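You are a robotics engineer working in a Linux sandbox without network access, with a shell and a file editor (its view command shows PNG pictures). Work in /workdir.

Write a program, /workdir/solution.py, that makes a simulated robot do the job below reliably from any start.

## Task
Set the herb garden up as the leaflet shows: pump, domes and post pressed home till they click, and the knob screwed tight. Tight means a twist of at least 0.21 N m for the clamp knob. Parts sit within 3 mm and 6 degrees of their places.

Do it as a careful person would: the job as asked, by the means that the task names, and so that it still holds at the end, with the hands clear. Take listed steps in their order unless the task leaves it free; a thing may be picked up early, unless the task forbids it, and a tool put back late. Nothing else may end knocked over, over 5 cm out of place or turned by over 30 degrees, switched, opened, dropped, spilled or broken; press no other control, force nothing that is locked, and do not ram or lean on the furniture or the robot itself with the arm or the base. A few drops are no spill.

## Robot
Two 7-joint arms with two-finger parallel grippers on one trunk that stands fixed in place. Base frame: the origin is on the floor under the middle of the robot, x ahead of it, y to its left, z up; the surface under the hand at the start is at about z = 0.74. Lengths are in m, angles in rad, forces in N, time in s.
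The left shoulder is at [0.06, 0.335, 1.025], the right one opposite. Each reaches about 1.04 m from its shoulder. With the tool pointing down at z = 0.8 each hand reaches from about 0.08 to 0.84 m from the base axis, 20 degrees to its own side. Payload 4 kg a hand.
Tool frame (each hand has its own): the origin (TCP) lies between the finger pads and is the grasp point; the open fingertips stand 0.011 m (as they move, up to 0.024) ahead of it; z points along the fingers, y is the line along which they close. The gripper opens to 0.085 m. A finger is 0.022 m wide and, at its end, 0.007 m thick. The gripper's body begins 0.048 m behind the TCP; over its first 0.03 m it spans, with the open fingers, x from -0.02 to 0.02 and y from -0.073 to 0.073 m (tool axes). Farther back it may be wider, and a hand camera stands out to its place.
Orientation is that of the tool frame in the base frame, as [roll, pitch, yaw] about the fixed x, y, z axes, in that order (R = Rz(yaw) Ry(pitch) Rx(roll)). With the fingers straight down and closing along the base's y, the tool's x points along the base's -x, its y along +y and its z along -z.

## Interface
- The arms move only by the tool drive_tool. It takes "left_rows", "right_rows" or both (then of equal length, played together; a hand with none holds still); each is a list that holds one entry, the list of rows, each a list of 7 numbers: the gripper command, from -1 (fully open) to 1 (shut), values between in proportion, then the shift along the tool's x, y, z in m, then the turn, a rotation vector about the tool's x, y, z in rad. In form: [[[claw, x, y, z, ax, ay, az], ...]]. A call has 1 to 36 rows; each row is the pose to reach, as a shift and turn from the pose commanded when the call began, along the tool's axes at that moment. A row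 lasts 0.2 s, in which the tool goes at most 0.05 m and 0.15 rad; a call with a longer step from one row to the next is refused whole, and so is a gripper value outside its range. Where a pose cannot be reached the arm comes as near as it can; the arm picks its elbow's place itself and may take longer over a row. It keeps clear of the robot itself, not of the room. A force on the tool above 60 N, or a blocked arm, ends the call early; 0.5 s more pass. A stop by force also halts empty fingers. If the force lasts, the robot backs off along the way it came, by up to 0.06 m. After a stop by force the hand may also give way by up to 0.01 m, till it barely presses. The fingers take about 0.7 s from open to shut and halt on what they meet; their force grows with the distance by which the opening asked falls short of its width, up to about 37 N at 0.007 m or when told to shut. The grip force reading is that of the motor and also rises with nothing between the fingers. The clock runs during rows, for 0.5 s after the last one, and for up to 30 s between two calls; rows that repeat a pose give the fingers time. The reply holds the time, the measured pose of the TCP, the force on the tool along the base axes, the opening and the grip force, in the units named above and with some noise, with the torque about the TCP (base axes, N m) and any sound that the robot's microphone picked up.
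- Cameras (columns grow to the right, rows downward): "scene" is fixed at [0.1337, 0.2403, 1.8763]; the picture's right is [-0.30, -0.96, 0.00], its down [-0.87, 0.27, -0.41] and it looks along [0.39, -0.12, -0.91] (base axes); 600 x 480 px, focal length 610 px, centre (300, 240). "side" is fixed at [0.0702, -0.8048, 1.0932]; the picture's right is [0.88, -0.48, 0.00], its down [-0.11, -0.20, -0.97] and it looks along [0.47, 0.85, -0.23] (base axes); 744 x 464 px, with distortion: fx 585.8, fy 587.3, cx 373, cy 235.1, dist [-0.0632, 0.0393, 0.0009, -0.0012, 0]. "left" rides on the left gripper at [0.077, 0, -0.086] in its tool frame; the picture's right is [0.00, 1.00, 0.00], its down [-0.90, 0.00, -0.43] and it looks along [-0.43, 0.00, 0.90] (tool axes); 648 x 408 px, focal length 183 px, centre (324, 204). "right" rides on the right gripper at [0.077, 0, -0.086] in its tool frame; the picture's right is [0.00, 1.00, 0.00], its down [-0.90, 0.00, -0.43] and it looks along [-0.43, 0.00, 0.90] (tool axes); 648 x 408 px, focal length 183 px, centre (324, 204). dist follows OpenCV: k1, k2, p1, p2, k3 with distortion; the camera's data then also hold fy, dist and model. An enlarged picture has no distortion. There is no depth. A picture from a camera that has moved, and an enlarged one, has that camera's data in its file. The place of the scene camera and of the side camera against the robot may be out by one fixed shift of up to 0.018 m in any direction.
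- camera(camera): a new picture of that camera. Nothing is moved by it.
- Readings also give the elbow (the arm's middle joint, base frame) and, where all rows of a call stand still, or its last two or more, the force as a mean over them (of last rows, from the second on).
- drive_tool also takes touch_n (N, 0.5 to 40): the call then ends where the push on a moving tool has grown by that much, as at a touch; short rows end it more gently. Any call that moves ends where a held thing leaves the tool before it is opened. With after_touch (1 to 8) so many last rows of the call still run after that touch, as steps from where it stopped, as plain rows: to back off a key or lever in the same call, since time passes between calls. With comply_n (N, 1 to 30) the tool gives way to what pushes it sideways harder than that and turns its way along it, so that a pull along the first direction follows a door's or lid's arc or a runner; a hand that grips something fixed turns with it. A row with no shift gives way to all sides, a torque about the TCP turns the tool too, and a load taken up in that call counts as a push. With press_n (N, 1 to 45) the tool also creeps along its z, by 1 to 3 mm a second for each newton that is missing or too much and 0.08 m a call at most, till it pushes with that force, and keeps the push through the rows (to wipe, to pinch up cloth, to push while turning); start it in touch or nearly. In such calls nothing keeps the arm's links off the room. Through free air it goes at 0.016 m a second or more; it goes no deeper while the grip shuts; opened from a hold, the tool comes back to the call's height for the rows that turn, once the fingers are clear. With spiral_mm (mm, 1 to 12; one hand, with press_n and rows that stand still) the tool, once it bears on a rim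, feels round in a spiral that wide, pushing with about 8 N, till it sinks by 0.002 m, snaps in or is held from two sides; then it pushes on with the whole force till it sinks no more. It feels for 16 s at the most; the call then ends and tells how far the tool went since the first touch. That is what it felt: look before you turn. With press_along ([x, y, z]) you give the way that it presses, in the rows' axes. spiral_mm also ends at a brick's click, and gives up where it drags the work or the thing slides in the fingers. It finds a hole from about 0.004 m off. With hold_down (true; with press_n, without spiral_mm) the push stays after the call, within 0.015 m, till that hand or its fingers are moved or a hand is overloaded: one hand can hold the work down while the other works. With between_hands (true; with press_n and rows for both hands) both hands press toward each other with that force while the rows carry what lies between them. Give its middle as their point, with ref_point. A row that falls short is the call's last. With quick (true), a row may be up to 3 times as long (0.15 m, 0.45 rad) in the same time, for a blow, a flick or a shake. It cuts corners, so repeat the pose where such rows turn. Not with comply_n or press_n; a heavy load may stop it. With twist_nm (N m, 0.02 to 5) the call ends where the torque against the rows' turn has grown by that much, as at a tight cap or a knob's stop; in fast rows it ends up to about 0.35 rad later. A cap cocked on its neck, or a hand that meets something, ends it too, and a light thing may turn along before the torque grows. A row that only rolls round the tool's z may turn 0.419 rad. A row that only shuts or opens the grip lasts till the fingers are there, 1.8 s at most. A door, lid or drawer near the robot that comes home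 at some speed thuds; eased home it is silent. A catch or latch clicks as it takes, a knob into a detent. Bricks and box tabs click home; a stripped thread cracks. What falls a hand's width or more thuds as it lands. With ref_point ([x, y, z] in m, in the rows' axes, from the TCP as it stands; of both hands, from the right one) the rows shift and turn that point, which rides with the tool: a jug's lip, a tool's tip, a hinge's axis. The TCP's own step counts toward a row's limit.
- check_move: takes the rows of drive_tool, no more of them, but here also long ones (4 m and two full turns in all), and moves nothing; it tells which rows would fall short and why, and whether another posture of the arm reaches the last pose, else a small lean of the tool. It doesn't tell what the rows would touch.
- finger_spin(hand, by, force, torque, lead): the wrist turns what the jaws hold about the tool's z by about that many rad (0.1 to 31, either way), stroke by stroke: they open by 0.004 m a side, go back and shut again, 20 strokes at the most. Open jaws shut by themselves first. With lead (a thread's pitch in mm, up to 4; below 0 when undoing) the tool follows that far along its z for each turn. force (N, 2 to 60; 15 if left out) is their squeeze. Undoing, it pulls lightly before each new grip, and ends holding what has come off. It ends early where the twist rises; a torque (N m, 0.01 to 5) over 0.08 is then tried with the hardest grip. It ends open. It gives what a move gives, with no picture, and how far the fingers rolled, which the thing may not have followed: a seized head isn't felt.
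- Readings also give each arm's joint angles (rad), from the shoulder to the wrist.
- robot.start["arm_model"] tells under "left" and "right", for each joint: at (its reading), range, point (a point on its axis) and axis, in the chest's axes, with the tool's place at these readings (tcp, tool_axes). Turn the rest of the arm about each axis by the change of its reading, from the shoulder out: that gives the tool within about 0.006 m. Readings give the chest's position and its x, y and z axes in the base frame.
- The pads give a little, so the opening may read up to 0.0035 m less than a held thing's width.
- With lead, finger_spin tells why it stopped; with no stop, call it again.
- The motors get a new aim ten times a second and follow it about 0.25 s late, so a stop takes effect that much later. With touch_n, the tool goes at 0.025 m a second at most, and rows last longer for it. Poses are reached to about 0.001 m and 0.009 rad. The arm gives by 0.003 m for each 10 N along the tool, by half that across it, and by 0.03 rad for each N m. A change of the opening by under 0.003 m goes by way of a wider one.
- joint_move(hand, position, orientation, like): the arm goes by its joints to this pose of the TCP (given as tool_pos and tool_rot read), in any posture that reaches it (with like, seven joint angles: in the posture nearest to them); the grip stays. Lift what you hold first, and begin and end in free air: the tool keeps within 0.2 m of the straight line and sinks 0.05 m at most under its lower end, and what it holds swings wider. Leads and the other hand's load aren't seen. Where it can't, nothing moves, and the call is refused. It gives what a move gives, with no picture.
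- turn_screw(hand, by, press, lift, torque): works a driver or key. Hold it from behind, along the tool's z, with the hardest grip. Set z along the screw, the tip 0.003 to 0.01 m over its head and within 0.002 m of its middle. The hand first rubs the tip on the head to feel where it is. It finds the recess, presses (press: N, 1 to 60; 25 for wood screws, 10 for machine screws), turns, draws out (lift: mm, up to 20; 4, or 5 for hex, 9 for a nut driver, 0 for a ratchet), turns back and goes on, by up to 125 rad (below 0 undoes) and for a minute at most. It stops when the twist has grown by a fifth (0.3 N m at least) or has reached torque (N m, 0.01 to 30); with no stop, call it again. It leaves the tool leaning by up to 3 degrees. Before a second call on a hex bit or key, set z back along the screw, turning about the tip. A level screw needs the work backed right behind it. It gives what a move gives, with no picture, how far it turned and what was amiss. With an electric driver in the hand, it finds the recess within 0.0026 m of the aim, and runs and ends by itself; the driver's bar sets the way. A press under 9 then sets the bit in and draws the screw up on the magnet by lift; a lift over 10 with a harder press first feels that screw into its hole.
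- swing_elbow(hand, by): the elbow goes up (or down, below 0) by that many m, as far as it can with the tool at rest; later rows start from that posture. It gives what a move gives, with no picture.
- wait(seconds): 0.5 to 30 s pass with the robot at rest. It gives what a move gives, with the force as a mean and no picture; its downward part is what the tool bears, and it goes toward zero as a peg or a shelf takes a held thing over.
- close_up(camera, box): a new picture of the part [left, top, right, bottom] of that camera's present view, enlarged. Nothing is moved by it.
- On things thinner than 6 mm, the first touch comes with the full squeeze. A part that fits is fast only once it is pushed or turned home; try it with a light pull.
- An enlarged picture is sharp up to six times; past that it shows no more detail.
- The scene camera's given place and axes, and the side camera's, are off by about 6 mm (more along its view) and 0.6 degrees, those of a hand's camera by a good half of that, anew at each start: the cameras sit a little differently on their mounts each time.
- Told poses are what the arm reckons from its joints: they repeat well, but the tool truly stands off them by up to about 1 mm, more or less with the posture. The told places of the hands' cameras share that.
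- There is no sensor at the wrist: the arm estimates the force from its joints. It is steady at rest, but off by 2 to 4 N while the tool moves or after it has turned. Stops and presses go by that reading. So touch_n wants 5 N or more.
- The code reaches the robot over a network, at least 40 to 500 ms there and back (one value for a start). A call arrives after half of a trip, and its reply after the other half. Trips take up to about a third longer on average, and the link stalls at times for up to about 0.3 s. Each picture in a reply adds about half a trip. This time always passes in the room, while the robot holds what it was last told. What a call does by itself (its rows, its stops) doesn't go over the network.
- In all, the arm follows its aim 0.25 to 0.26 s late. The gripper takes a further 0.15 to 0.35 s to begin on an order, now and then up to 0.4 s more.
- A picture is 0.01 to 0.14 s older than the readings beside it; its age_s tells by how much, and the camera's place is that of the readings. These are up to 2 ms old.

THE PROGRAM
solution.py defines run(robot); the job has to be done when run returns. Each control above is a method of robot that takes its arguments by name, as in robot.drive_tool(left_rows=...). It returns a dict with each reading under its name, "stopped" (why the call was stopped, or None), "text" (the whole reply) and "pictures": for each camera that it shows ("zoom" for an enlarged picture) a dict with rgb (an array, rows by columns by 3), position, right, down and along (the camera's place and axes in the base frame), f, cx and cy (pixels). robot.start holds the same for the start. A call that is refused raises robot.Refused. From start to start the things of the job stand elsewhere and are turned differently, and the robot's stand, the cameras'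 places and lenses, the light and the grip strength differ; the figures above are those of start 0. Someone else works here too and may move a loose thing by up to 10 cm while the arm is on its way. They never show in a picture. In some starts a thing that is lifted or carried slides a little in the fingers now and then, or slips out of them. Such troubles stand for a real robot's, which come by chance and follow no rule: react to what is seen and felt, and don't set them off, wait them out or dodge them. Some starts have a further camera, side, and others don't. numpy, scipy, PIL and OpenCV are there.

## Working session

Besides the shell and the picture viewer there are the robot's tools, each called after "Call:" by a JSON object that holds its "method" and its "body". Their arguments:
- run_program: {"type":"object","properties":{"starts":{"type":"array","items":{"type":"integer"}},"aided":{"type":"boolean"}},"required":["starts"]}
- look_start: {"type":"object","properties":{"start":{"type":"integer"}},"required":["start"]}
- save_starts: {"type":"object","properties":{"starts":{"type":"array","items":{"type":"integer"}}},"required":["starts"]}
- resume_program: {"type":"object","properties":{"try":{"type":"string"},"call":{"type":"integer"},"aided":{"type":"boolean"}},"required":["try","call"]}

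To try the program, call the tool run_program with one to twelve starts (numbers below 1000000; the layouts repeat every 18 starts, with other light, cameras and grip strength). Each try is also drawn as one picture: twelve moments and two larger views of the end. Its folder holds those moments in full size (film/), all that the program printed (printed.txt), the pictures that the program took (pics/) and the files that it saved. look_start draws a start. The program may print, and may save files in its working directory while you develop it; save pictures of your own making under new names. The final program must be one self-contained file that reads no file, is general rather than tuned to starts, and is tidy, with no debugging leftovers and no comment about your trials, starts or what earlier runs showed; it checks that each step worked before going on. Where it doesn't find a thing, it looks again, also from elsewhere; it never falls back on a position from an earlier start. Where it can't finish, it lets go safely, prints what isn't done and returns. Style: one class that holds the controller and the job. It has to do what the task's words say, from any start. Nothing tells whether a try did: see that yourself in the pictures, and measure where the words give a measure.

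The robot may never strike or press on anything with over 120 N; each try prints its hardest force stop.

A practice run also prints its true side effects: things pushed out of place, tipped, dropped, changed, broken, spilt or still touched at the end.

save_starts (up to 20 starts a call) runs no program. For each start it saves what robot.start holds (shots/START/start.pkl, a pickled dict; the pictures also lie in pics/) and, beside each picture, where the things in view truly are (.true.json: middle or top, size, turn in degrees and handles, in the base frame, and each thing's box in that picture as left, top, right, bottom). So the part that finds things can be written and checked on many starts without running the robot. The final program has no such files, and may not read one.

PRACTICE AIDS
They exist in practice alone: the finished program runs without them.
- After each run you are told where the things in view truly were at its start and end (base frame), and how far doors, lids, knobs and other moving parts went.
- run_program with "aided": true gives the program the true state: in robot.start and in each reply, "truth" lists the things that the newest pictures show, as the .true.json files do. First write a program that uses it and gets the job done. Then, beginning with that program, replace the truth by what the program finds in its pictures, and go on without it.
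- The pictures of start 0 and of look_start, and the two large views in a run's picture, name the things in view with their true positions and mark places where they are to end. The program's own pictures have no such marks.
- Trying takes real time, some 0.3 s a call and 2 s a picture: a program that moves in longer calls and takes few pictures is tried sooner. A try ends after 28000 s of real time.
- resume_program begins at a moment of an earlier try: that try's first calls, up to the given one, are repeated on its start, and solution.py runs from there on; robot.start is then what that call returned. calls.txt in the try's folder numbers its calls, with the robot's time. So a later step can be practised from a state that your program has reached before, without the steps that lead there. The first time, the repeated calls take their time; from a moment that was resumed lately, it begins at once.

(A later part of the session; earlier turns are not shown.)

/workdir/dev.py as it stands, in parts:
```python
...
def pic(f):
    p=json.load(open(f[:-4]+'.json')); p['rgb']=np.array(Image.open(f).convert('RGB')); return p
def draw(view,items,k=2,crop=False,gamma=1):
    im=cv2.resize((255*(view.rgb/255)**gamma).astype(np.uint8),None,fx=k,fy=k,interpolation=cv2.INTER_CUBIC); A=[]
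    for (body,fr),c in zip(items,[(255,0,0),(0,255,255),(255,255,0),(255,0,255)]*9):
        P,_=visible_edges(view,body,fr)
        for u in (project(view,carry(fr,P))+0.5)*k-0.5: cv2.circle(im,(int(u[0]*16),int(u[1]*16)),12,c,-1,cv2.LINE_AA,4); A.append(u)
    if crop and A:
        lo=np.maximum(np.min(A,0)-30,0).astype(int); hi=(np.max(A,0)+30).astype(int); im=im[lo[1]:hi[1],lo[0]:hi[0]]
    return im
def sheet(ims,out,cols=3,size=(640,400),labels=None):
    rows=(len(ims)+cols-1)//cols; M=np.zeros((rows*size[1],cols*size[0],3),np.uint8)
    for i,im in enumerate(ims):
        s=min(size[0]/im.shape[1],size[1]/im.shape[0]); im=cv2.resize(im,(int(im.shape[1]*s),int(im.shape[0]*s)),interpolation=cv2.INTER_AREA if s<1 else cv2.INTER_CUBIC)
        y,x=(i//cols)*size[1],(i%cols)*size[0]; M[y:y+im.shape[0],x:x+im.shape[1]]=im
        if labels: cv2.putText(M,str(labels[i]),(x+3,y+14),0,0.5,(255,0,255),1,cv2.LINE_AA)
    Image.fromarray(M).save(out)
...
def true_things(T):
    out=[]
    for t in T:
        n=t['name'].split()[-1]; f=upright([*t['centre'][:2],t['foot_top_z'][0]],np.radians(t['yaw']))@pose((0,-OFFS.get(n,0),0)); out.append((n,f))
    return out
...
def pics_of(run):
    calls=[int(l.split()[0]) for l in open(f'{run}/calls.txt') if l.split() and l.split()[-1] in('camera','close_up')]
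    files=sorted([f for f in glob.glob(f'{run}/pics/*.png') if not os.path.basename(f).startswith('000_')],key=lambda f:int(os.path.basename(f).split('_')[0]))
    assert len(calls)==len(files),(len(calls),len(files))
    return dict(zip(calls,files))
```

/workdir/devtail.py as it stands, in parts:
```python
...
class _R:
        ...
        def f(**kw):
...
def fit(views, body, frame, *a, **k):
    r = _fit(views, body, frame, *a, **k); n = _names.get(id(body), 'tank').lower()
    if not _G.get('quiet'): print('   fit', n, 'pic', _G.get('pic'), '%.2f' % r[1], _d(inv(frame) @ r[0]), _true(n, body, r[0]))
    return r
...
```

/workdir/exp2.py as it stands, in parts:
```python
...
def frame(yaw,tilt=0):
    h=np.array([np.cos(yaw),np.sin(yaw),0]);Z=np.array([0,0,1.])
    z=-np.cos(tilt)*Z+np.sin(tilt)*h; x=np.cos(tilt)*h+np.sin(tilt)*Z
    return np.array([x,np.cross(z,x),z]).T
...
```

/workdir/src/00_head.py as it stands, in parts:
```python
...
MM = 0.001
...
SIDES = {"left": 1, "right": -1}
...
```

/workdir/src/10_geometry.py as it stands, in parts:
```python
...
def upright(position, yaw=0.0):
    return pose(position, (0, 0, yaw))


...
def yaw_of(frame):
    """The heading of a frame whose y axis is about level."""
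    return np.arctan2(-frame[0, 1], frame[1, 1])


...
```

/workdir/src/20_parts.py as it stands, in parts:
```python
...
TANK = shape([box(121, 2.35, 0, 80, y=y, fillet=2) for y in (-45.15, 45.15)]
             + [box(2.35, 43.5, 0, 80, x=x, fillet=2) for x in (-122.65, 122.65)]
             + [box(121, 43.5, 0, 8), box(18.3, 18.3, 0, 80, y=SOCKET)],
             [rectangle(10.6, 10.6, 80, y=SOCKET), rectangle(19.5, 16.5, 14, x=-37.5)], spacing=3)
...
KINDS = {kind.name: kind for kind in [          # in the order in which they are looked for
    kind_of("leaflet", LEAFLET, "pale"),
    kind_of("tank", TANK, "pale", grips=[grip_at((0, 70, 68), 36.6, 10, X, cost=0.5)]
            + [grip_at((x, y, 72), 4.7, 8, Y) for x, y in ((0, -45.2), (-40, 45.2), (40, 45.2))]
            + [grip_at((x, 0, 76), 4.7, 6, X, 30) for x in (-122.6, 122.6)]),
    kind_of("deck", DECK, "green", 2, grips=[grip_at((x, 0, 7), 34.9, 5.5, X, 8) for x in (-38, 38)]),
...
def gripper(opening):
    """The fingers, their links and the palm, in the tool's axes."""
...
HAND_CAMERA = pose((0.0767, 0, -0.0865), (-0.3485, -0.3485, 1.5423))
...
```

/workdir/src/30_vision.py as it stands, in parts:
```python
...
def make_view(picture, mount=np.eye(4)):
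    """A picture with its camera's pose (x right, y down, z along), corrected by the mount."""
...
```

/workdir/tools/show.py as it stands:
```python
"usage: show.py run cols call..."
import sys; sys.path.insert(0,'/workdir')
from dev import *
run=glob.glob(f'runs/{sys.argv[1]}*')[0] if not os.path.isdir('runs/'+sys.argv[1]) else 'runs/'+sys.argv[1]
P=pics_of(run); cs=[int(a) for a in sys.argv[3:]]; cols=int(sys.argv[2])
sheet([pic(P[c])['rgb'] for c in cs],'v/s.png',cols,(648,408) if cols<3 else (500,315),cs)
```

```bash
cd /workdir && cat > tools/lg.sh <<'EOF'
#!/bin/sh
# lg.sh run from to
awk -v a=$2 -v b=$3 '{if (match($0,/^      #[0-9]+/)) n=substr($0,8,RLENGTH-7)+0} n>=a && n<=b' /workdir/runs/$1/log.txt | sed -e 's/ q \[[^]]*\]//; s/^ *//; s/, /,/g; s/stopped in row/stop/; s/ ([a-z]* hand)//; s/ drive//' | cut -c1-${4:-170}
EOF
chmod +x tools/lg.sh; tools/lg.sh 016_start2 33 127 | grep -v '^settle \(plug\|dome\|knob\|post\|hood\)'
```

```text
#33 t100.7 l 29  [0.5918,0.1558,0.8494] F [0.4,3.5,-3.4] w 0.05
settle tank pic 34 0.72 col 0.93 0.97 (-1.3 1.9 0.0|0.0 0.0 -1.0)  ERR(3.5 1.5 0.0 y-1.0 tilt0)
settle pump pic 34 0.73 col 0.95 1.00 (-0.3 -0.8 -0.0|0.0 0.0 -0.6)  ERR(0.7 1.0 -0.0 y1.2 tilt0)
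settle basket pic 34 0.78 col 0.92 1.00 (-1.4 -2.0 0.0|0.0 0.0 0.0)  ERR(-1.3 0.6 0.0 tilt0)
#35 t102.2 l 1  [0.5913,0.1547,0.8387] F [0.7,3.9,-3.9] w 0.05
#36 t105.5 l 13 12 [0.5915,0.1551,0.7784] F [0.7,0.4,0.4] w 0.05
#37 t106.8 l 3 12 [0.5911,0.1541,0.774] F [-1.2,-0.1,-0.5] w 0.05
#38 t108.7 l 1  [0.5913,0.1548,0.7743] F [-1.1,-0.6,-0.8] w 0.0
#39 t109.7 l 2  [0.5912,0.1548,0.7743] F [-1.2,-0.9,-1.3] w 0.0
#40 t111.2 l 1  [0.5912,0.1548,0.7743] F [-1.3,-1.0,-0.7] w 0.05
#41 t112.3 l 2  [0.5912,0.1548,0.7743] F [-1.6,0.0,-0.7] w 0.05
#42 t114.2 l 6  [0.5915,0.1546,0.8495] F [-0.7,-0.2,-1.6] w 0.05
Setback: the fingers did not get hold of the pump
#43 t120.7 l 29  [0.1998,0.5993,1.0994] F [0.2,-0.2,-0.3] w 0.05
settle tank pic 48 0.76 col 0.97 1.00 (1.4 -1.9 0.0|0.0 0.0 1.0)  ERR(1.6 0.5 0.0 y-0.0 tilt0)
settle deck pic 48 0.83 col 0.90 1.00 (-0.0 0.0 0.0|0.0 0.0 -0.0)  ERR(1.3 -0.1 -0.0 y0.0 tilt0)
settle basket pic 48 0.80 col 1.00 1.00 (-0.0 -0.0 0.0|0.0 0.0 0.0)  ERR(-0.7 1.5 0.0 tilt0)
settle basket pic 48 0.79 col 1.00 1.00 (0.0 0.0 0.0|0.0 0.0 0.0)  ERR(-0.4 0.6 0.0 tilt0)
settle basket pic 48 0.74 col 1.00 1.00 (1.4 1.9 0.0|0.0 0.0 0.0)  ERR(0.2 2.5 0.0 tilt0)
search pump pic 48 0.83[548.8 117.4 740.0|y40.3 l0.0] 0.8s
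PLAN pump [548.8 117.4 740.0|y40.3 l0.0] NONE
PLAN pump [548.8 117.4 740.0|y40.3 l0.0] right grip [ 0.  0. 12.] head 40>90 tilt 0>0 to [410.0 40.0 740.0|y90.0 l0.0] cost 0.3 0.1s #48
#49 t133.0 r 36  [0.5432,0.1124,0.8785] F [-1.1,2.0,0.7] w 0.0441
#50 t134.3 r 2  [0.5488,0.1169,0.8413] F [-1.4,2.0,0.9] w 0.0441
settle basket pic 51 0.83 col 0.87 0.77 (-0.1 -1.2 0.0|0.0 0.0 0.0)  ERR(0.1 1.3 0.0 tilt0)
settle pump pic 51 0.91 col 0.93 1.00 (-0.7 -1.4 0.0|0.0 0.0 -0.8)  ERR(0.2 0.9 0.0 y0.4 tilt0)
#52 t135.7 r 1  [0.549,0.1156,0.8315] F [-2.1,2.4,1.0] w 0.0441
#53 t138.8 r 12 12 [0.5495,0.1158,0.7708] F [-0.7,-0.7,0.5] w 0.0441
#54 t140.1 r 3 12 [0.5495,0.1158,0.7658] F [0.7,1.4,-0.5] w 0.0441
#55 t141.5 r 1  [0.5494,0.1159,0.7667] F [1.1,1.3,-0.6] w 0.0265
#56 t142.6 r 2  [0.5494,0.1159,0.7667] F [1.0,1.4,-0.5] w 0.0265
TAKE True w 26.5
#57 t144.5 r 6  [0.5494,0.1161,0.8412] F [-0.1,1.2,-1.4] w 0.0265
#58 t147.0 r 9  [0.4096,0.0398,0.8417] F [1.3,-0.3,0.3] w 0.0189
fit pump pic 59 0.40 (-1.8 0.3 0.1|-0.3 -0.2 -0.1)  ERR(-1.5 1.7 75.5 y-0.4 tilt0)
fit pump pic 59 0.41 (0.4 0.1 9.0|-0.0 24.7 0.2)  ERR(-1.1 10.2 83.1 y-0.0 tilt0)
#60 t148.2 r 4  [0.4097,0.0398,0.8413] F [0.4,1.9,-1.7] w 0.0 stop 1: the held thing left the tool
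Setback: the pump slipped out of the fingers
#61 t155.5 r 33  [0.1993,-0.5994,1.1008] F [1.0,1.4,-0.2] w 0.0
settle tank pic 66 0.76 col 0.97 1.00 (0.0 0.0 0.0|0.0 0.0 -0.0)  ERR(1.6 0.5 0.0 y-0.0 tilt0)
settle deck pic 66 0.82 col 0.90 1.00 (-0.1 0.0 0.0|0.0 0.0 0.0)  ERR(1.3 -0.2 -0.0 y0.0 tilt0)
settle basket pic 66 0.80 col 1.00 1.00 (-0.0 0.0 0.0|0.0 0.0 0.0)  ERR(-0.7 1.6 0.0 tilt0)
settle basket pic 66 0.78 col 1.00 1.00 (-0.0 0.0 0.0|0.0 0.0 0.0)  ERR(-0.4 0.6 0.0 tilt0)
settle basket pic 66 0.76 col 1.00 1.00 (-0.0 1.3 0.0|0.0 0.0 0.0)  ERR(0.1 2.5 0.0 tilt0)
search pump pic 66 0.81[410.7 39.8 740.0|y87.7 l0.0] 0.9s
PLAN pump [410.7 39.8 740.0|y87.7 l0.0] left grip [ 0.  0. 15.] head -2>-2 tilt -0>-0 to [699.1 278.6 748.0|y88.0 l0.0] cost 0.1 0.0s #66
#67 t165.8 l 29  [0.4106,0.0388,0.8469] F [-1.0,-1.8,-0.3] w 0.05
settle basket pic 68 0.82 col 1.00 1.00 (0.7 -2.0 0.0|0.0 0.0 0.0)  ERR(0.8 0.5 0.0 tilt0)
settle pump pic 68 0.87 col 0.95 1.00 (-2.8 -0.4 0.0|0.0 0.0 2.1)  ERR(-0.1 0.1 -0.0 y-0.2 tilt0)
#69 t167.2 l 1  [0.4119,0.0374,0.8368] F [-0.8,0.0,0.4] w 0.05
#70 t170.4 l 13 12 [0.4111,0.0369,0.7767] F [0.1,0.6,-1.3] w 0.05
#71 t171.7 l 3 12 [0.4111,0.0368,0.7718] F [-1.5,0.2,-1.0] w 0.05
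#72 t173.7 l 1  [0.411,0.0369,0.7718] F [-1.5,-0.3,-0.6] w 0.0319
#73 t174.8 l 2  [0.411,0.0369,0.7718] F [-1.6,-0.5,-0.7] w 0.0319
TAKE True w 31.9
#74 t176.6 l 6  [0.4111,0.0366,0.8467] F [0.0,-0.8,-1.9] w 0.0319
#75 t181.4 l 20  [0.7084,0.2974,0.8657] F [-1.0,-0.8,-1.3] w 0.0319
fit pump pic 76 0.80 (-0.1 0.2 -0.2|0.2 -0.0 0.0)  ERR(0.6 0.5 0.5 y-0.1 tilt0)
fit pump pic 76 0.83 (-0.1 0.6 -0.4|1.8 -0.1 0.0)  ERR(0.6 0.5 0.3 y-0.1 tilt0)
OFFSET [-2.192 -0.182  0.   ]
settle tank pic 76 0.53 col 0.95 0.47 (-0.3 0.6 0.0|0.0 0.0 -0.3)  ERR(2.2 0.7 0.0 y-0.4 tilt0)
#77 t183.0 l 2  [0.6968,0.2796,0.867] F [0.6,0.6,-0.1] w 0.0319
#78 t186.9 l 16 8 [0.6974,0.2787,0.7903] F [-0.4,-1.0,-0.7] w 0.0319
#79 t188.8 l 9 7 [0.6978,0.2785,0.7858] F [0.8,-0.7,0.7] w 0.0319 stop 6: TOUCH
#80 t192.4 l 2 SPIRAL [0.699,0.2783,0.7799] F [0.0,-1.4,0.3] w 0.0319 the left tool went since the first touch: [0.001,-0.0004,-0.0059] heard: snap stop 2: it sank and be
PUSH pump True click True off (-0.6 -1.2 0.5|0.1 0.2 -0.0) #80 t192
#81 t193.7 l 1  [0.699,0.2783,0.7798] F [-0.3,-0.7,0.0] w 0.042
#82 t194.8 l 2  [0.699,0.2783,0.78] F [0.4,-1.0,0.0] w 0.042
#83 t196.6 l 6  [0.6988,0.2778,0.8673] F [0.6,-0.6,0.0] w 0.042
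fit pump pic 84 0.84 (0.1 -0.7 0.6|2.2 -0.7 0.1)  ERR(0.0 0.7 0.6 y-0.3 tilt0)
PLAN deck [477.3 421.8 740.0|y94.0 l0.0] left grip [-38.   0.   7.] head 4>-2 tilt 0>0 to [698.4 241.5 808.0|y87.6 l0.0] cost 0.0 0.0s #84
#85 t199.7 l 9  [0.4797,0.3844,0.8392] F [0.5,-0.6,-0.3] w 0.0527
settle deck pic 86 0.79 col 0.86 0.97 (-0.1 -0.0 0.0|0.0 0.0 -0.0)  ERR(1.3 -0.3 -0.0 y0.0 tilt0)
#87 t201.0 l 1  [0.4805,0.3841,0.8293] F [-1.2,0.3,0.9] w 0.0527
#88 t204.1 l 12 12 [0.4803,0.3841,0.7696] F [-0.5,-0.8,-0.2] w 0.0527
#89 t205.4 l 3 12 [0.4804,0.3841,0.764] F [0.3,-0.1,-0.4] w 0.0527
#90 t206.7 l 1  [0.4805,0.3839,0.7641] F [1.0,-0.4,-0.9] w 0.0349
#91 t207.8 l 2  [0.4805,0.3836,0.7642] F [1.0,0.0,-0.1] w 0.0349
TAKE True w 34.9
#92 t209.5 l 5  [0.4798,0.3831,0.8393] F [0.8,0.8,-1.7] w 0.0349
#93 t212.5 l 12  [0.6213,0.2727,0.864] F [-0.5,-0.4,-0.7] w 0.0 heard: thud stop 10: the held thing left the tool
Setback: the deck slipped out of the fingers
#94 t218.4 l 26  [0.1969,0.5988,1.0997] F [0.5,0.4,0.0] w 0.0
settle tank pic 99 0.76 col 1.00 1.00 (0.3 -0.6 0.0|0.0 0.0 0.3)  ERR(1.6 0.5 0.0 y-0.0 tilt0)
settle basket pic 99 0.80 col 1.00 1.00 (0.0 -0.0 0.0|0.0 0.0 0.0)  ERR(-0.7 1.6 0.0 tilt0)
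settle basket pic 99 0.78 col 1.00 1.00 (-0.0 0.0 0.0|0.0 0.0 0.0)  ERR(-0.5 0.6 0.0 tilt0)
settle basket pic 99 0.76 col 1.00 1.00 (-0.7 2.1 0.0|0.0 0.0 0.0)  ERR(0.1 2.6 0.0 tilt0)
search deck pic 99 0.81[537.5 388.0 740.0|y92.1 l0.0] 1.4s
PLAN deck [537.5 388.0 740.0|y92.1 l0.0] left grip [-38.   0.   7.] head 2>-2 tilt 0>0 to [697.8 241.1 808.0|y88.0 l0.0] cost 0.0 0.0s #99
#100 t227.3 l 22  [0.5396,0.3512,0.8383] F [1.3,-0.4,-0.3] w 0.0531
settle deck pic 101 0.80 col 0.85 0.97 (0.4 0.0 0.0|0.0 0.0 0.0)  ERR(0.5 0.4 0.0 y0.1 tilt0)
#102 t228.7 l 1  [0.5393,0.3518,0.8289] F [1.0,-2.0,-0.9] w 0.0531
#103 t231.8 l 12 12 [0.5395,0.3512,0.769] F [-0.1,1.5,1.4] w 0.0531
#104 t233.1 l 3 12 [0.5395,0.3514,0.7633] F [-1.9,-0.7,-2.2] w 0.0531
#105 t234.6 l 1  [0.5391,0.3508,0.7649] F [-2.3,-0.3,-0.8] w 0.0349
#106 t235.7 l 2  [0.5391,0.351,0.7649] F [-1.1,-0.1,-0.6] w 0.0349
TAKE True w 34.9
#107 t237.6 l 6  [0.539,0.3518,0.8397] F [-1.1,0.8,-4.1] w 0.0349
#108 t240.8 l 10  [0.6767,0.2028,0.8633] F [-1.0,-0.1,-4.1] w 0.0349
fit deck pic 109 0.78 (-0.6 -0.1 -0.1|0.2 0.2 -0.1)  ERR(0.3 0.1 1.2 y-0.1 tilt0)
fit deck pic 109 0.78 (-0.6 -0.1 -0.1|0.2 0.2 -0.1)  ERR(0.3 0.1 1.2 y-0.2 tilt0)
OFFSET [ 2.105 -0.64   0.   ]
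settle tank pic 109 0.74 col 1.00 0.73 (-0.1 0.5 0.0|0.0 0.0 -0.3)  ERR(2.1 0.5 0.0 y-0.4 tilt0)
#110 t242.5 l 2  [0.6993,0.2035,0.8641] F [0.0,0.2,-3.2] w 0.0349
#111 t243.8 l 3 8 [0.6993,0.2037,0.8493] F [-0.3,0.4,-0.6] w 0.0349
#112 t245.7 l 12 7 [0.6993,0.2032,0.8443] F [-0.5,0.9,0.6] w 0.0349 stop 6: TOUCH
#113 t260.4 l 2 SPIRAL [0.6962,0.2039,0.8328] F [1.0,1.0,1.9] w 0.0349 the left tool went since the first touch: [-0.0034,0.0004,-0.0117] stop 2: it sank and bears again,
PUSH deck True click False off (0.2 2.1 -0.2|1.3 1.0 -1.6) #113 t260
#114 t261.7 l 1  [0.6961,0.2039,0.8328] F [-0.5,1.0,0.8] w 0.0451
#115 t262.7 l 2  [0.6962,0.2039,0.8329] F [-0.6,1.3,0.2] w 0.0451
#116 t264.0 l 3  [0.6963,0.2035,0.8721] F [-0.2,0.9,-0.9] w 0.0451
fit deck pic 117 0.69 (0.7 0.3 2.0|1.2 0.5 -1.1)  ERR(2.3 0.3 2.0 y0.6 tilt0)
PLAN basket [520.3 -252.4 740.0|y-0.0 l0.0] left grip [ 0.  0. 45.] head -45>-47 tilt 12>12 to [695.2 165.3 784.0|y-2.4 l0.0] cost 1.3 0.3s #117
#118 t268.9 l 16  [0.5184,-0.2501,0.8773] F [0.9,1.4,0.2] w 0.0605
settle basket pic 119 0.75 col 1.00 1.00 (0.5 -0.7 0.0|0.0 0.0 0.0)  ERR(-0.2 0.9 0.0 tilt0)
settle basket pic 119 0.81 col 1.00 1.00 (2.1 -1.1 0.0|0.0 0.0 0.0)  ERR(1.7 -0.5 0.0 tilt0)
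#120 t270.3 l 1  [0.5191,-0.2511,0.8691] F [0.0,1.0,0.2] w 0.0605
#121 t273.5 l 13 12 [0.5189,-0.2511,0.8076] F [0.8,-0.3,-0.4] w 0.0601
#122 t274.8 l 3 12 [0.5187,-0.251,0.8028] F [0.6,0.5,1.0] w 0.0601
#123 t276.6 l 1  [0.5187,-0.251,0.8032] F [-0.4,0.0,0.4] w 0.0424
#124 t277.7 l 2  [0.5187,-0.251,0.8033] F [-1.1,0.2,0.4] w 0.0424
TAKE True w 42.4
#125 t279.8 l 6  [0.5179,-0.2509,0.8752] F [-0.2,-0.3,1.3] w 0.0 stop 6: the held thing left the tool
Setback: the basket slipped out of the fingers
#126 t287.7 l 36  [0.3254,0.5833,1.0995] F [0.2,0.2,1.7] w 0.0
#127 t289.8 l 7  [0.2006,0.5997,1.0993] F [1.6,0.0,2.3] w 0.0
END left ['basket','basket','basket','plug','plug','plug','dome','dome','dome','post','hood','knob'] tight False cpu 39
```

```bash
cd /workdir && tools/lg.sh 016_start0 269 302 230| grep -v '^settle \(plug\|dome\|knob\|post\)'; tools/lg.sh 016_start0 60 65; python tools/show.py 016_start0 2 $(grep -o 'hood pic [0-9]*' runs/016_start0/log.txt | awk '{print $3}' | uniq | tail -n 4)
```

```text
#270 t582.8 l 18  [0.7628,0.4275,0.8393] F [1.0,0.9,0.9] w 0.0619
settle hood pic 271 0.83 col 0.83 1.00 (0.4 1.7 0.0|0.0 0.0 0.1)  ERR(0.7 -0.1 -0.0 y-0.4 tilt0)
#272 t583.9 l 1  [0.7622,0.4301,0.8297] F [0.6,0.3,-0.1] w 0.0619
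#273 t586.9 l 12 12 [0.7623,0.4288,0.7703] F [-0.8,1.1,-0.6] w 0.0619
#274 t588.0 l 3 12 [0.7628,0.4287,0.7649] F [0.8,-1.3,-0.4] w 0.0619
#275 t589.9 l 1  [0.7625,0.4291,0.7654] F [0.1,-0.5,-0.4] w 0.0439
#276 t590.9 l 2  [0.7624,0.4292,0.7653] F [0.8,-0.6,-0.8] w 0.0439
TAKE True w 43.9
#277 t592.9 l 5  [0.7627,0.4294,0.8408] F [0.0,-0.2,-1.3] w 0.0 stop 5: the held thing left the tool
Setback: the hood slipped out of the fingers
#278 t598.9 l 27  [0.2002,0.6009,1.1003] F [1.6,0.7,0.2] w 0.0
settle tank pic 283 0.66 col 1.00 1.00 (0.1 0.4 -0.0|0.0 0.0 -0.0)  ERR(0.4 -0.4 -0.0 y-0.0 tilt0)
search hood pic 283 0.84[795.2 435.4 740.0|y10.6 l0.0] 2.1s
PLAN hood [795.2 435.4 740.0|y10.6 l0.0] left grip [-32.   0.  10.] head 11>-111 tilt 12>12 to [560.8 78.4 955.0|y-111.0 l0.0] cost 1.0 0.0s #283
#284 t607.9 l 27  [0.7601,0.4293,0.84] F [0.5,-1.2,0.8] w 0.0619
settle hood pic 285 0.83 col 0.82 1.00 (-1.4 2.2 0.0|0.0 0.0 0.4)  ERR(0.7 -0.2 -0.0 y-0.1 tilt0)
#286 t608.9 l 1  [0.7584,0.4311,0.8305] F [-0.1,-0.9,0.9] w 0.0619
#287 t611.9 l 12 12 [0.759,0.4307,0.7712] F [1.0,-0.2,-0.1] w 0.0619
#288 t613.1 l 3 12 [0.7586,0.4304,0.7655] F [0.3,1.5,-0.8] w 0.0619
#289 t614.7 l 1  [0.7582,0.4304,0.7653] F [1.2,-0.3,-1.0] w 0.0439
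#290 t615.7 l 2  [0.7584,0.4304,0.7654] F [-0.5,-0.3,-2.1] w 0.0439
TAKE True w 43.9
#291 t617.2 l 5  [0.7583,0.4306,0.8401] F [0.8,1.1,-3.1] w 0.0439
#292 t623.4 l 27  [0.55,0.1509,1.0306] F [-1.3,1.2,0.4] w 0.0439
fit hood pic 293 0.70 (-0.6 0.4 -2.2|1.5 1.1 -0.2)  ERR(0.8 0.2 -1.6 y-0.3 tilt0)
fit hood pic 293 0.74 (-0.4 0.7 -3.4|2.4 0.0 -0.2)  ERR(0.8 0.2 -2.4 y-0.2 tilt0)
OFFSET [ 0.554 -2.129  0.   ]
settle tank pic 293 0.80 col 1.00 0.30 (0.3 0.2 0.0|0.0 0.0 0.4)  ERR(0.5 -0.6 -0.0 y0.4 tilt0)
fit post pic 293 0.55 (0.1 0.3 -0.0|-1.3 -0.1 1.4)  ERR(3.9 -1.2 -0.5 y1.8 tilt0)
#294 t625.1 l 4  [0.577,0.1064,1.0331] F [-1.4,1.5,0.8] w 0.0439
#295 t627.1 l 6 8 [0.5775,0.1059,1.0148] F [0.9,-0.6,0.0] w 0.0439 stop 6: TOUCH
#296 t633.6 l 2 SPIRAL [0.5738,0.11,0.9907] F [2.3,-0.4,2.5] w 0.0439 the left tool went since the first touch: [-0.0036,0.0039,-0.0235] stop 2: it sank and bears again,or is held from two sides
#297 t644.6 l 2 SPIRAL [0.5711,0.1143,0.9706] F [1.5,-1.2,0.4] w 0.0439 the left tool went since the first touch: [-0.0028,0.0042,-0.0196] stop 2: it sank and bears again,or is held from two sides
PUSH hood True click False off (-2.0 -2.0 -6.7|16.0 -8.5 -1.2) #297 t645
#298 t645.8 l 1  [0.571,0.1143,0.9705] F [3.3,-0.3,0.0] w 0.054
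#299 t646.7 l 2  [0.5711,0.1143,0.9707] F [3.4,0.1,0.0] w 0.054
#300 t648.1 l 4  [0.5718,0.1138,1.0206] F [1.2,0.5,-1.0] w 0.054
fit hood pic 301 0.24 (-0.3 0.1 0.2|3.3 -1.6 -1.1)  ERR(4.9 -4.5 -1.4 y0.8 tilt15)
PLAN knob [796.7 -123.4 740.0|y-0.0 l0.0] right grip [ 0.  0. 11.] head 0>-6 tilt 25>25 to [623.4 54.5 981.0|y-5.6 l0.0] cost 0.7 0.1s #301
#302 t655.2 l 30  [0.1998,0.5995,1.0983] F [2.1,0.1,-0.6] w 0.054
#61 t146.7 l 2  [0.6631,0.0944,0.8642] F [0.8,0.4,-1.5] w 0.0348
#62 t147.8 l 3 8 [0.6631,0.0938,0.8497] F [-0.6,-0.2,-0.1] w 0.0348
#63 t149.5 l 12 7 [0.6639,0.0948,0.8478] F [-0.1,-0.2,-0.6] w 0.0348 stop 6: TOUCH
#64 t166.7 l 2 SPIRAL [0.6688,0.0924,0.8459] F [3.8,7.3,3.7] w 0.0348 the left tool went since the first touch: [0.0044,-0.0019,-0.0017]
#65 t183.4 l 2 SPIRAL [0.6734,0.0897,0.8457] F [2.3,1.5,4.2] w 0.0348 the left tool went since the first touch: [0.0049,-0.0026,-0.0002]
PUSH deck False click False off (-0.9 -9.8 12.2|-0.4 -0.6 -2.3) #65 t183
```

View /workdir/v/s.png

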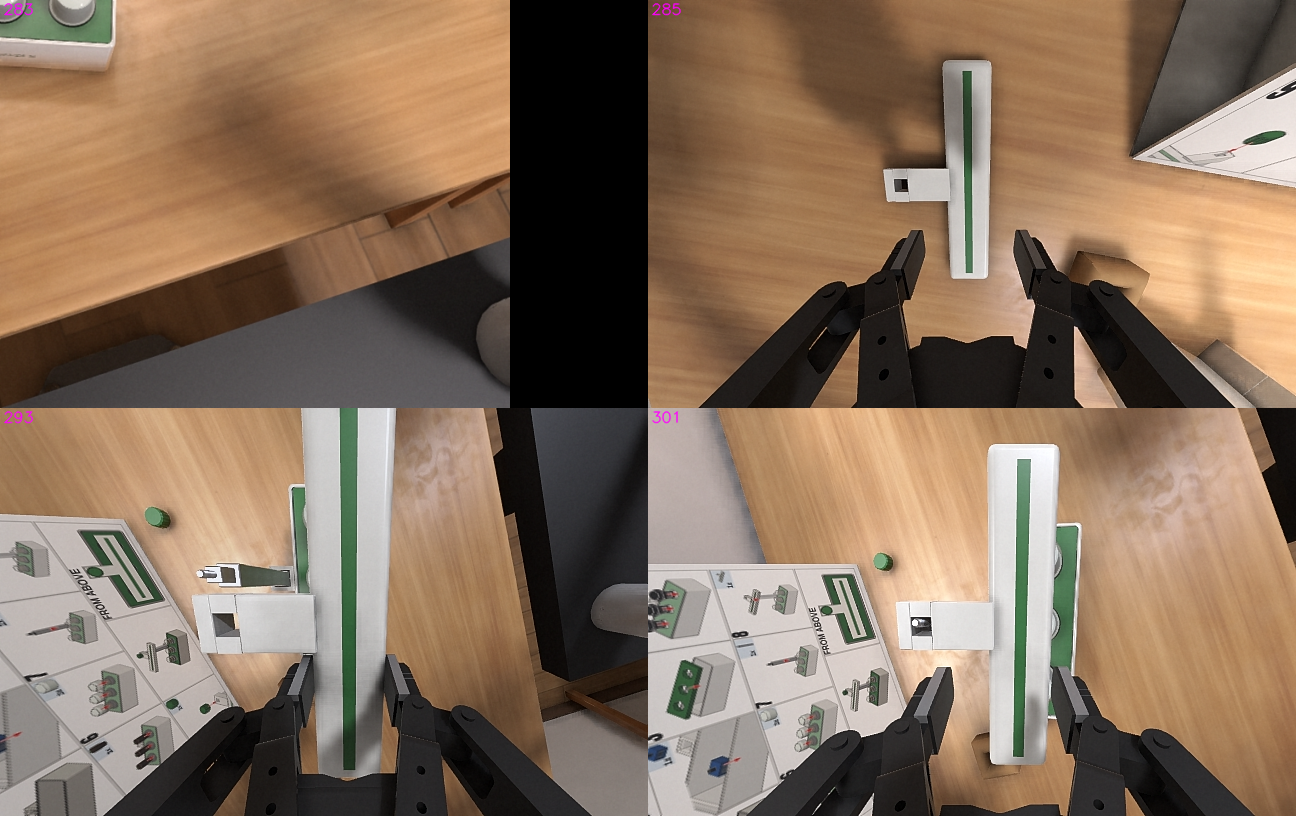

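```bash
cd /workdir && cat >> dev.py <<'EOF'
import pickle
class Run:
    def __init__(s,name): s.d='runs/'+name; s.files=pics_of(s.d); s.info=pickle.load(open(s.d+'/dev.pkl','rb')); s.mounts=s.info[max(s.info)]['mounts']
    def view(s,c):
        i=s.info[c]; h=i['camera']; v=make_view(pic(s.files[c]),s.mounts[h]); v.cam=h
        if h in SIDES: v.tool=v.frame@inv(HAND_CAMERA@s.mounts[h]); v.covers=[(gripper(round(i['widths'][h],3)),v.tool)]
        return v
    def true(s,c,name): return [f for n,f in true_things(s.info[c]['truth']) if n==name]
EOF
cat > /tmp/a.py <<'EOF'
import sys; sys.path.insert(0,'/workdir')
from dev import *
R=Run('016_start2'); print(R.info[15]['truth'][0])
ims=[]
for c in (13,15,17,76):
    v=R.view(c); f=R.true(c,'tank')[0]; f2,s=fit([v],TANK,f,(.004,.004,0,0,0,.02)); print(c,(inv(f)@f2)[:3,3]/MM,np.degrees(yaw_of(f2)))
    ims.append(draw(v,[(TANK,upright(f[:3,3],yaw_of(f2)))],3,True,2))
sheet(ims,'v/s.png',2,(900,560))
EOF
python /tmp/a.py
```

```text
{'name': 'herb garden tank', 'centre': [0.715, 0.24, 0.78], 'size': [0.25, 0.132, 0.08], 'yaw': -92.0, 'tilt': 0, 'foot_top_z': [0.74, 0.82]}
13 [0.3534 0.5167 0.    ] -92.4848009127328
15 [-0.0064  0.9387 -0.    ] -92.41550902998989
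17 [-0.6069  1.4402  0.    ] -92.30594750218219
76 [-0.8903  1.8973  0.    ] -92.3483305514099
```

View /workdir/v/s.png

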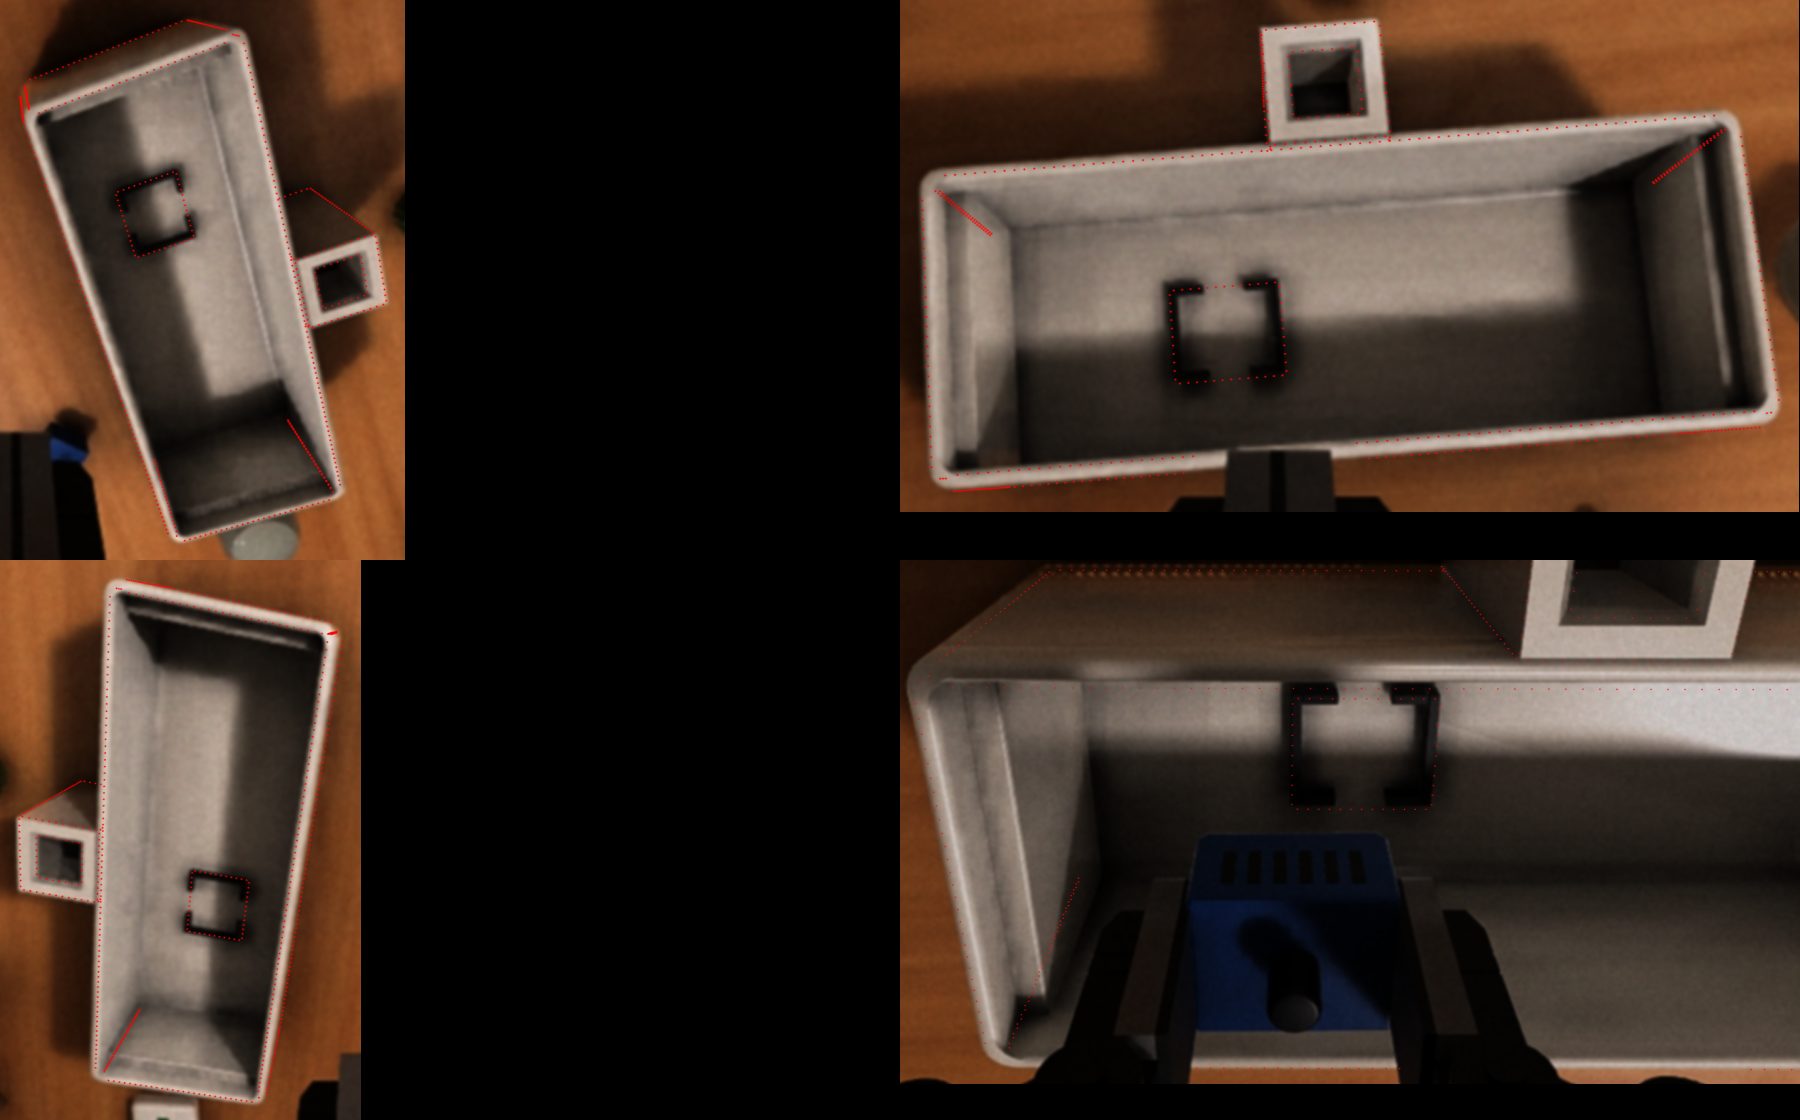

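```bash
cd /workdir && grep -h 'dome pic\|knob pic' runs/016_start0/log.txt | grep -v settle | cut -c1-110; cat > /tmp/a.py <<'EOF'
import sys; sys.path.insert(0,'/workdir')
from dev import *
R=Run('016_start0')
ims=[]; L=[]
def near(c,n):
    v=R.view(c); return v,min(R.true(c,n),key=lambda f:norm((f-v.tool)[:3,3]))
cs=[c for c in R.info if 180<c<242]; print(cs)
for c,n,k in [(cs[1],'dome',6),(cs[2],'dome',3),(cs[3],'dome',2),(cs[4],'dome',6),(cs[5],'dome',3),(cs[7],'dome',6),(cs[8],'dome',3),(285,'hood',4),(293,'hood',3)]:
    v,f=near(c,n); ims.append(draw(v,[(KINDS[n].body,f)],k,True,1.5)); L.append(c)
sheet(ims,'v/s.png',3,(520,420),L)
EOF
python /tmp/a.py
```

```text
   search knob pic 32 0.74[796.7 -123.4 740.0|y-0.0 l0.0] 0.4s
   search dome pic 32 0.62[869.8 -185.9 740.0|y-0.0 l0.0] 0.59[560.8 -149.3 740.0|y-0.0 l0.0] 0.57[448.1 39.2 
   fit dome pic 191 0.48 (-0.9 -0.9 -0.8|0.5 -0.4 -0.0)  ERR(1.8 -0.4 -3.4 tilt3)
   fit dome pic 191 0.72 (-2.5 -2.9 -0.7|-1.7 0.4 0.0)  ERR(0.0 -0.1 -3.2 tilt3)
   fit dome pic 201 0.73 (0.0 -0.7 -2.5|0.2 -6.8 -0.0)  ERR(0.3 0.1 -2.6 tilt0)
   fit dome pic 213 0.58 (0.7 -1.3 0.0|0.2 0.1 -0.0)  ERR(2.3 -2.5 -0.1 tilt0)
   fit dome pic 213 0.73 (-1.1 1.8 -1.8|3.4 2.0 -0.1)  ERR(0.8 -0.7 -1.9 tilt0)
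   fit dome pic 221 0.78 (1.4 1.4 2.2|0.6 0.3 -0.0)  ERR(1.3 -1.8 2.2 tilt0)
   fit dome pic 231 0.58 (0.9 -1.4 -0.2|0.0 -0.1 -0.0)  ERR(2.4 -3.0 -1.1 tilt0)
   fit dome pic 231 0.63 (-2.0 3.6 -1.5|4.6 2.4 -0.0)  ERR(-0.0 0.1 -2.5 tilt0)
   fit dome pic 239 0.76 (0.1 -0.7 -1.0|3.6 2.2 0.1)  ERR(0.4 -0.1 -1.1 tilt0)
   fit knob pic 312 0.73 (0.2 -0.2 -0.4|-0.1 0.4 0.0)  ERR(0.4 0.1 0.2 tilt0)
   fit knob pic 312 0.82 (-0.7 -0.2 -2.9|-0.3 2.1 0.1)  ERR(-0.2 0.1 -2.3 tilt0)
   fit knob pic 320 0.87 (-0.8 -1.2 -2.2|0.5 0.4 -0.0)  ERR(-0.6 0.1 -2.2 tilt0)
[181, 183, 191, 201, 205, 213, 221, 223, 231, 239, 241]
```

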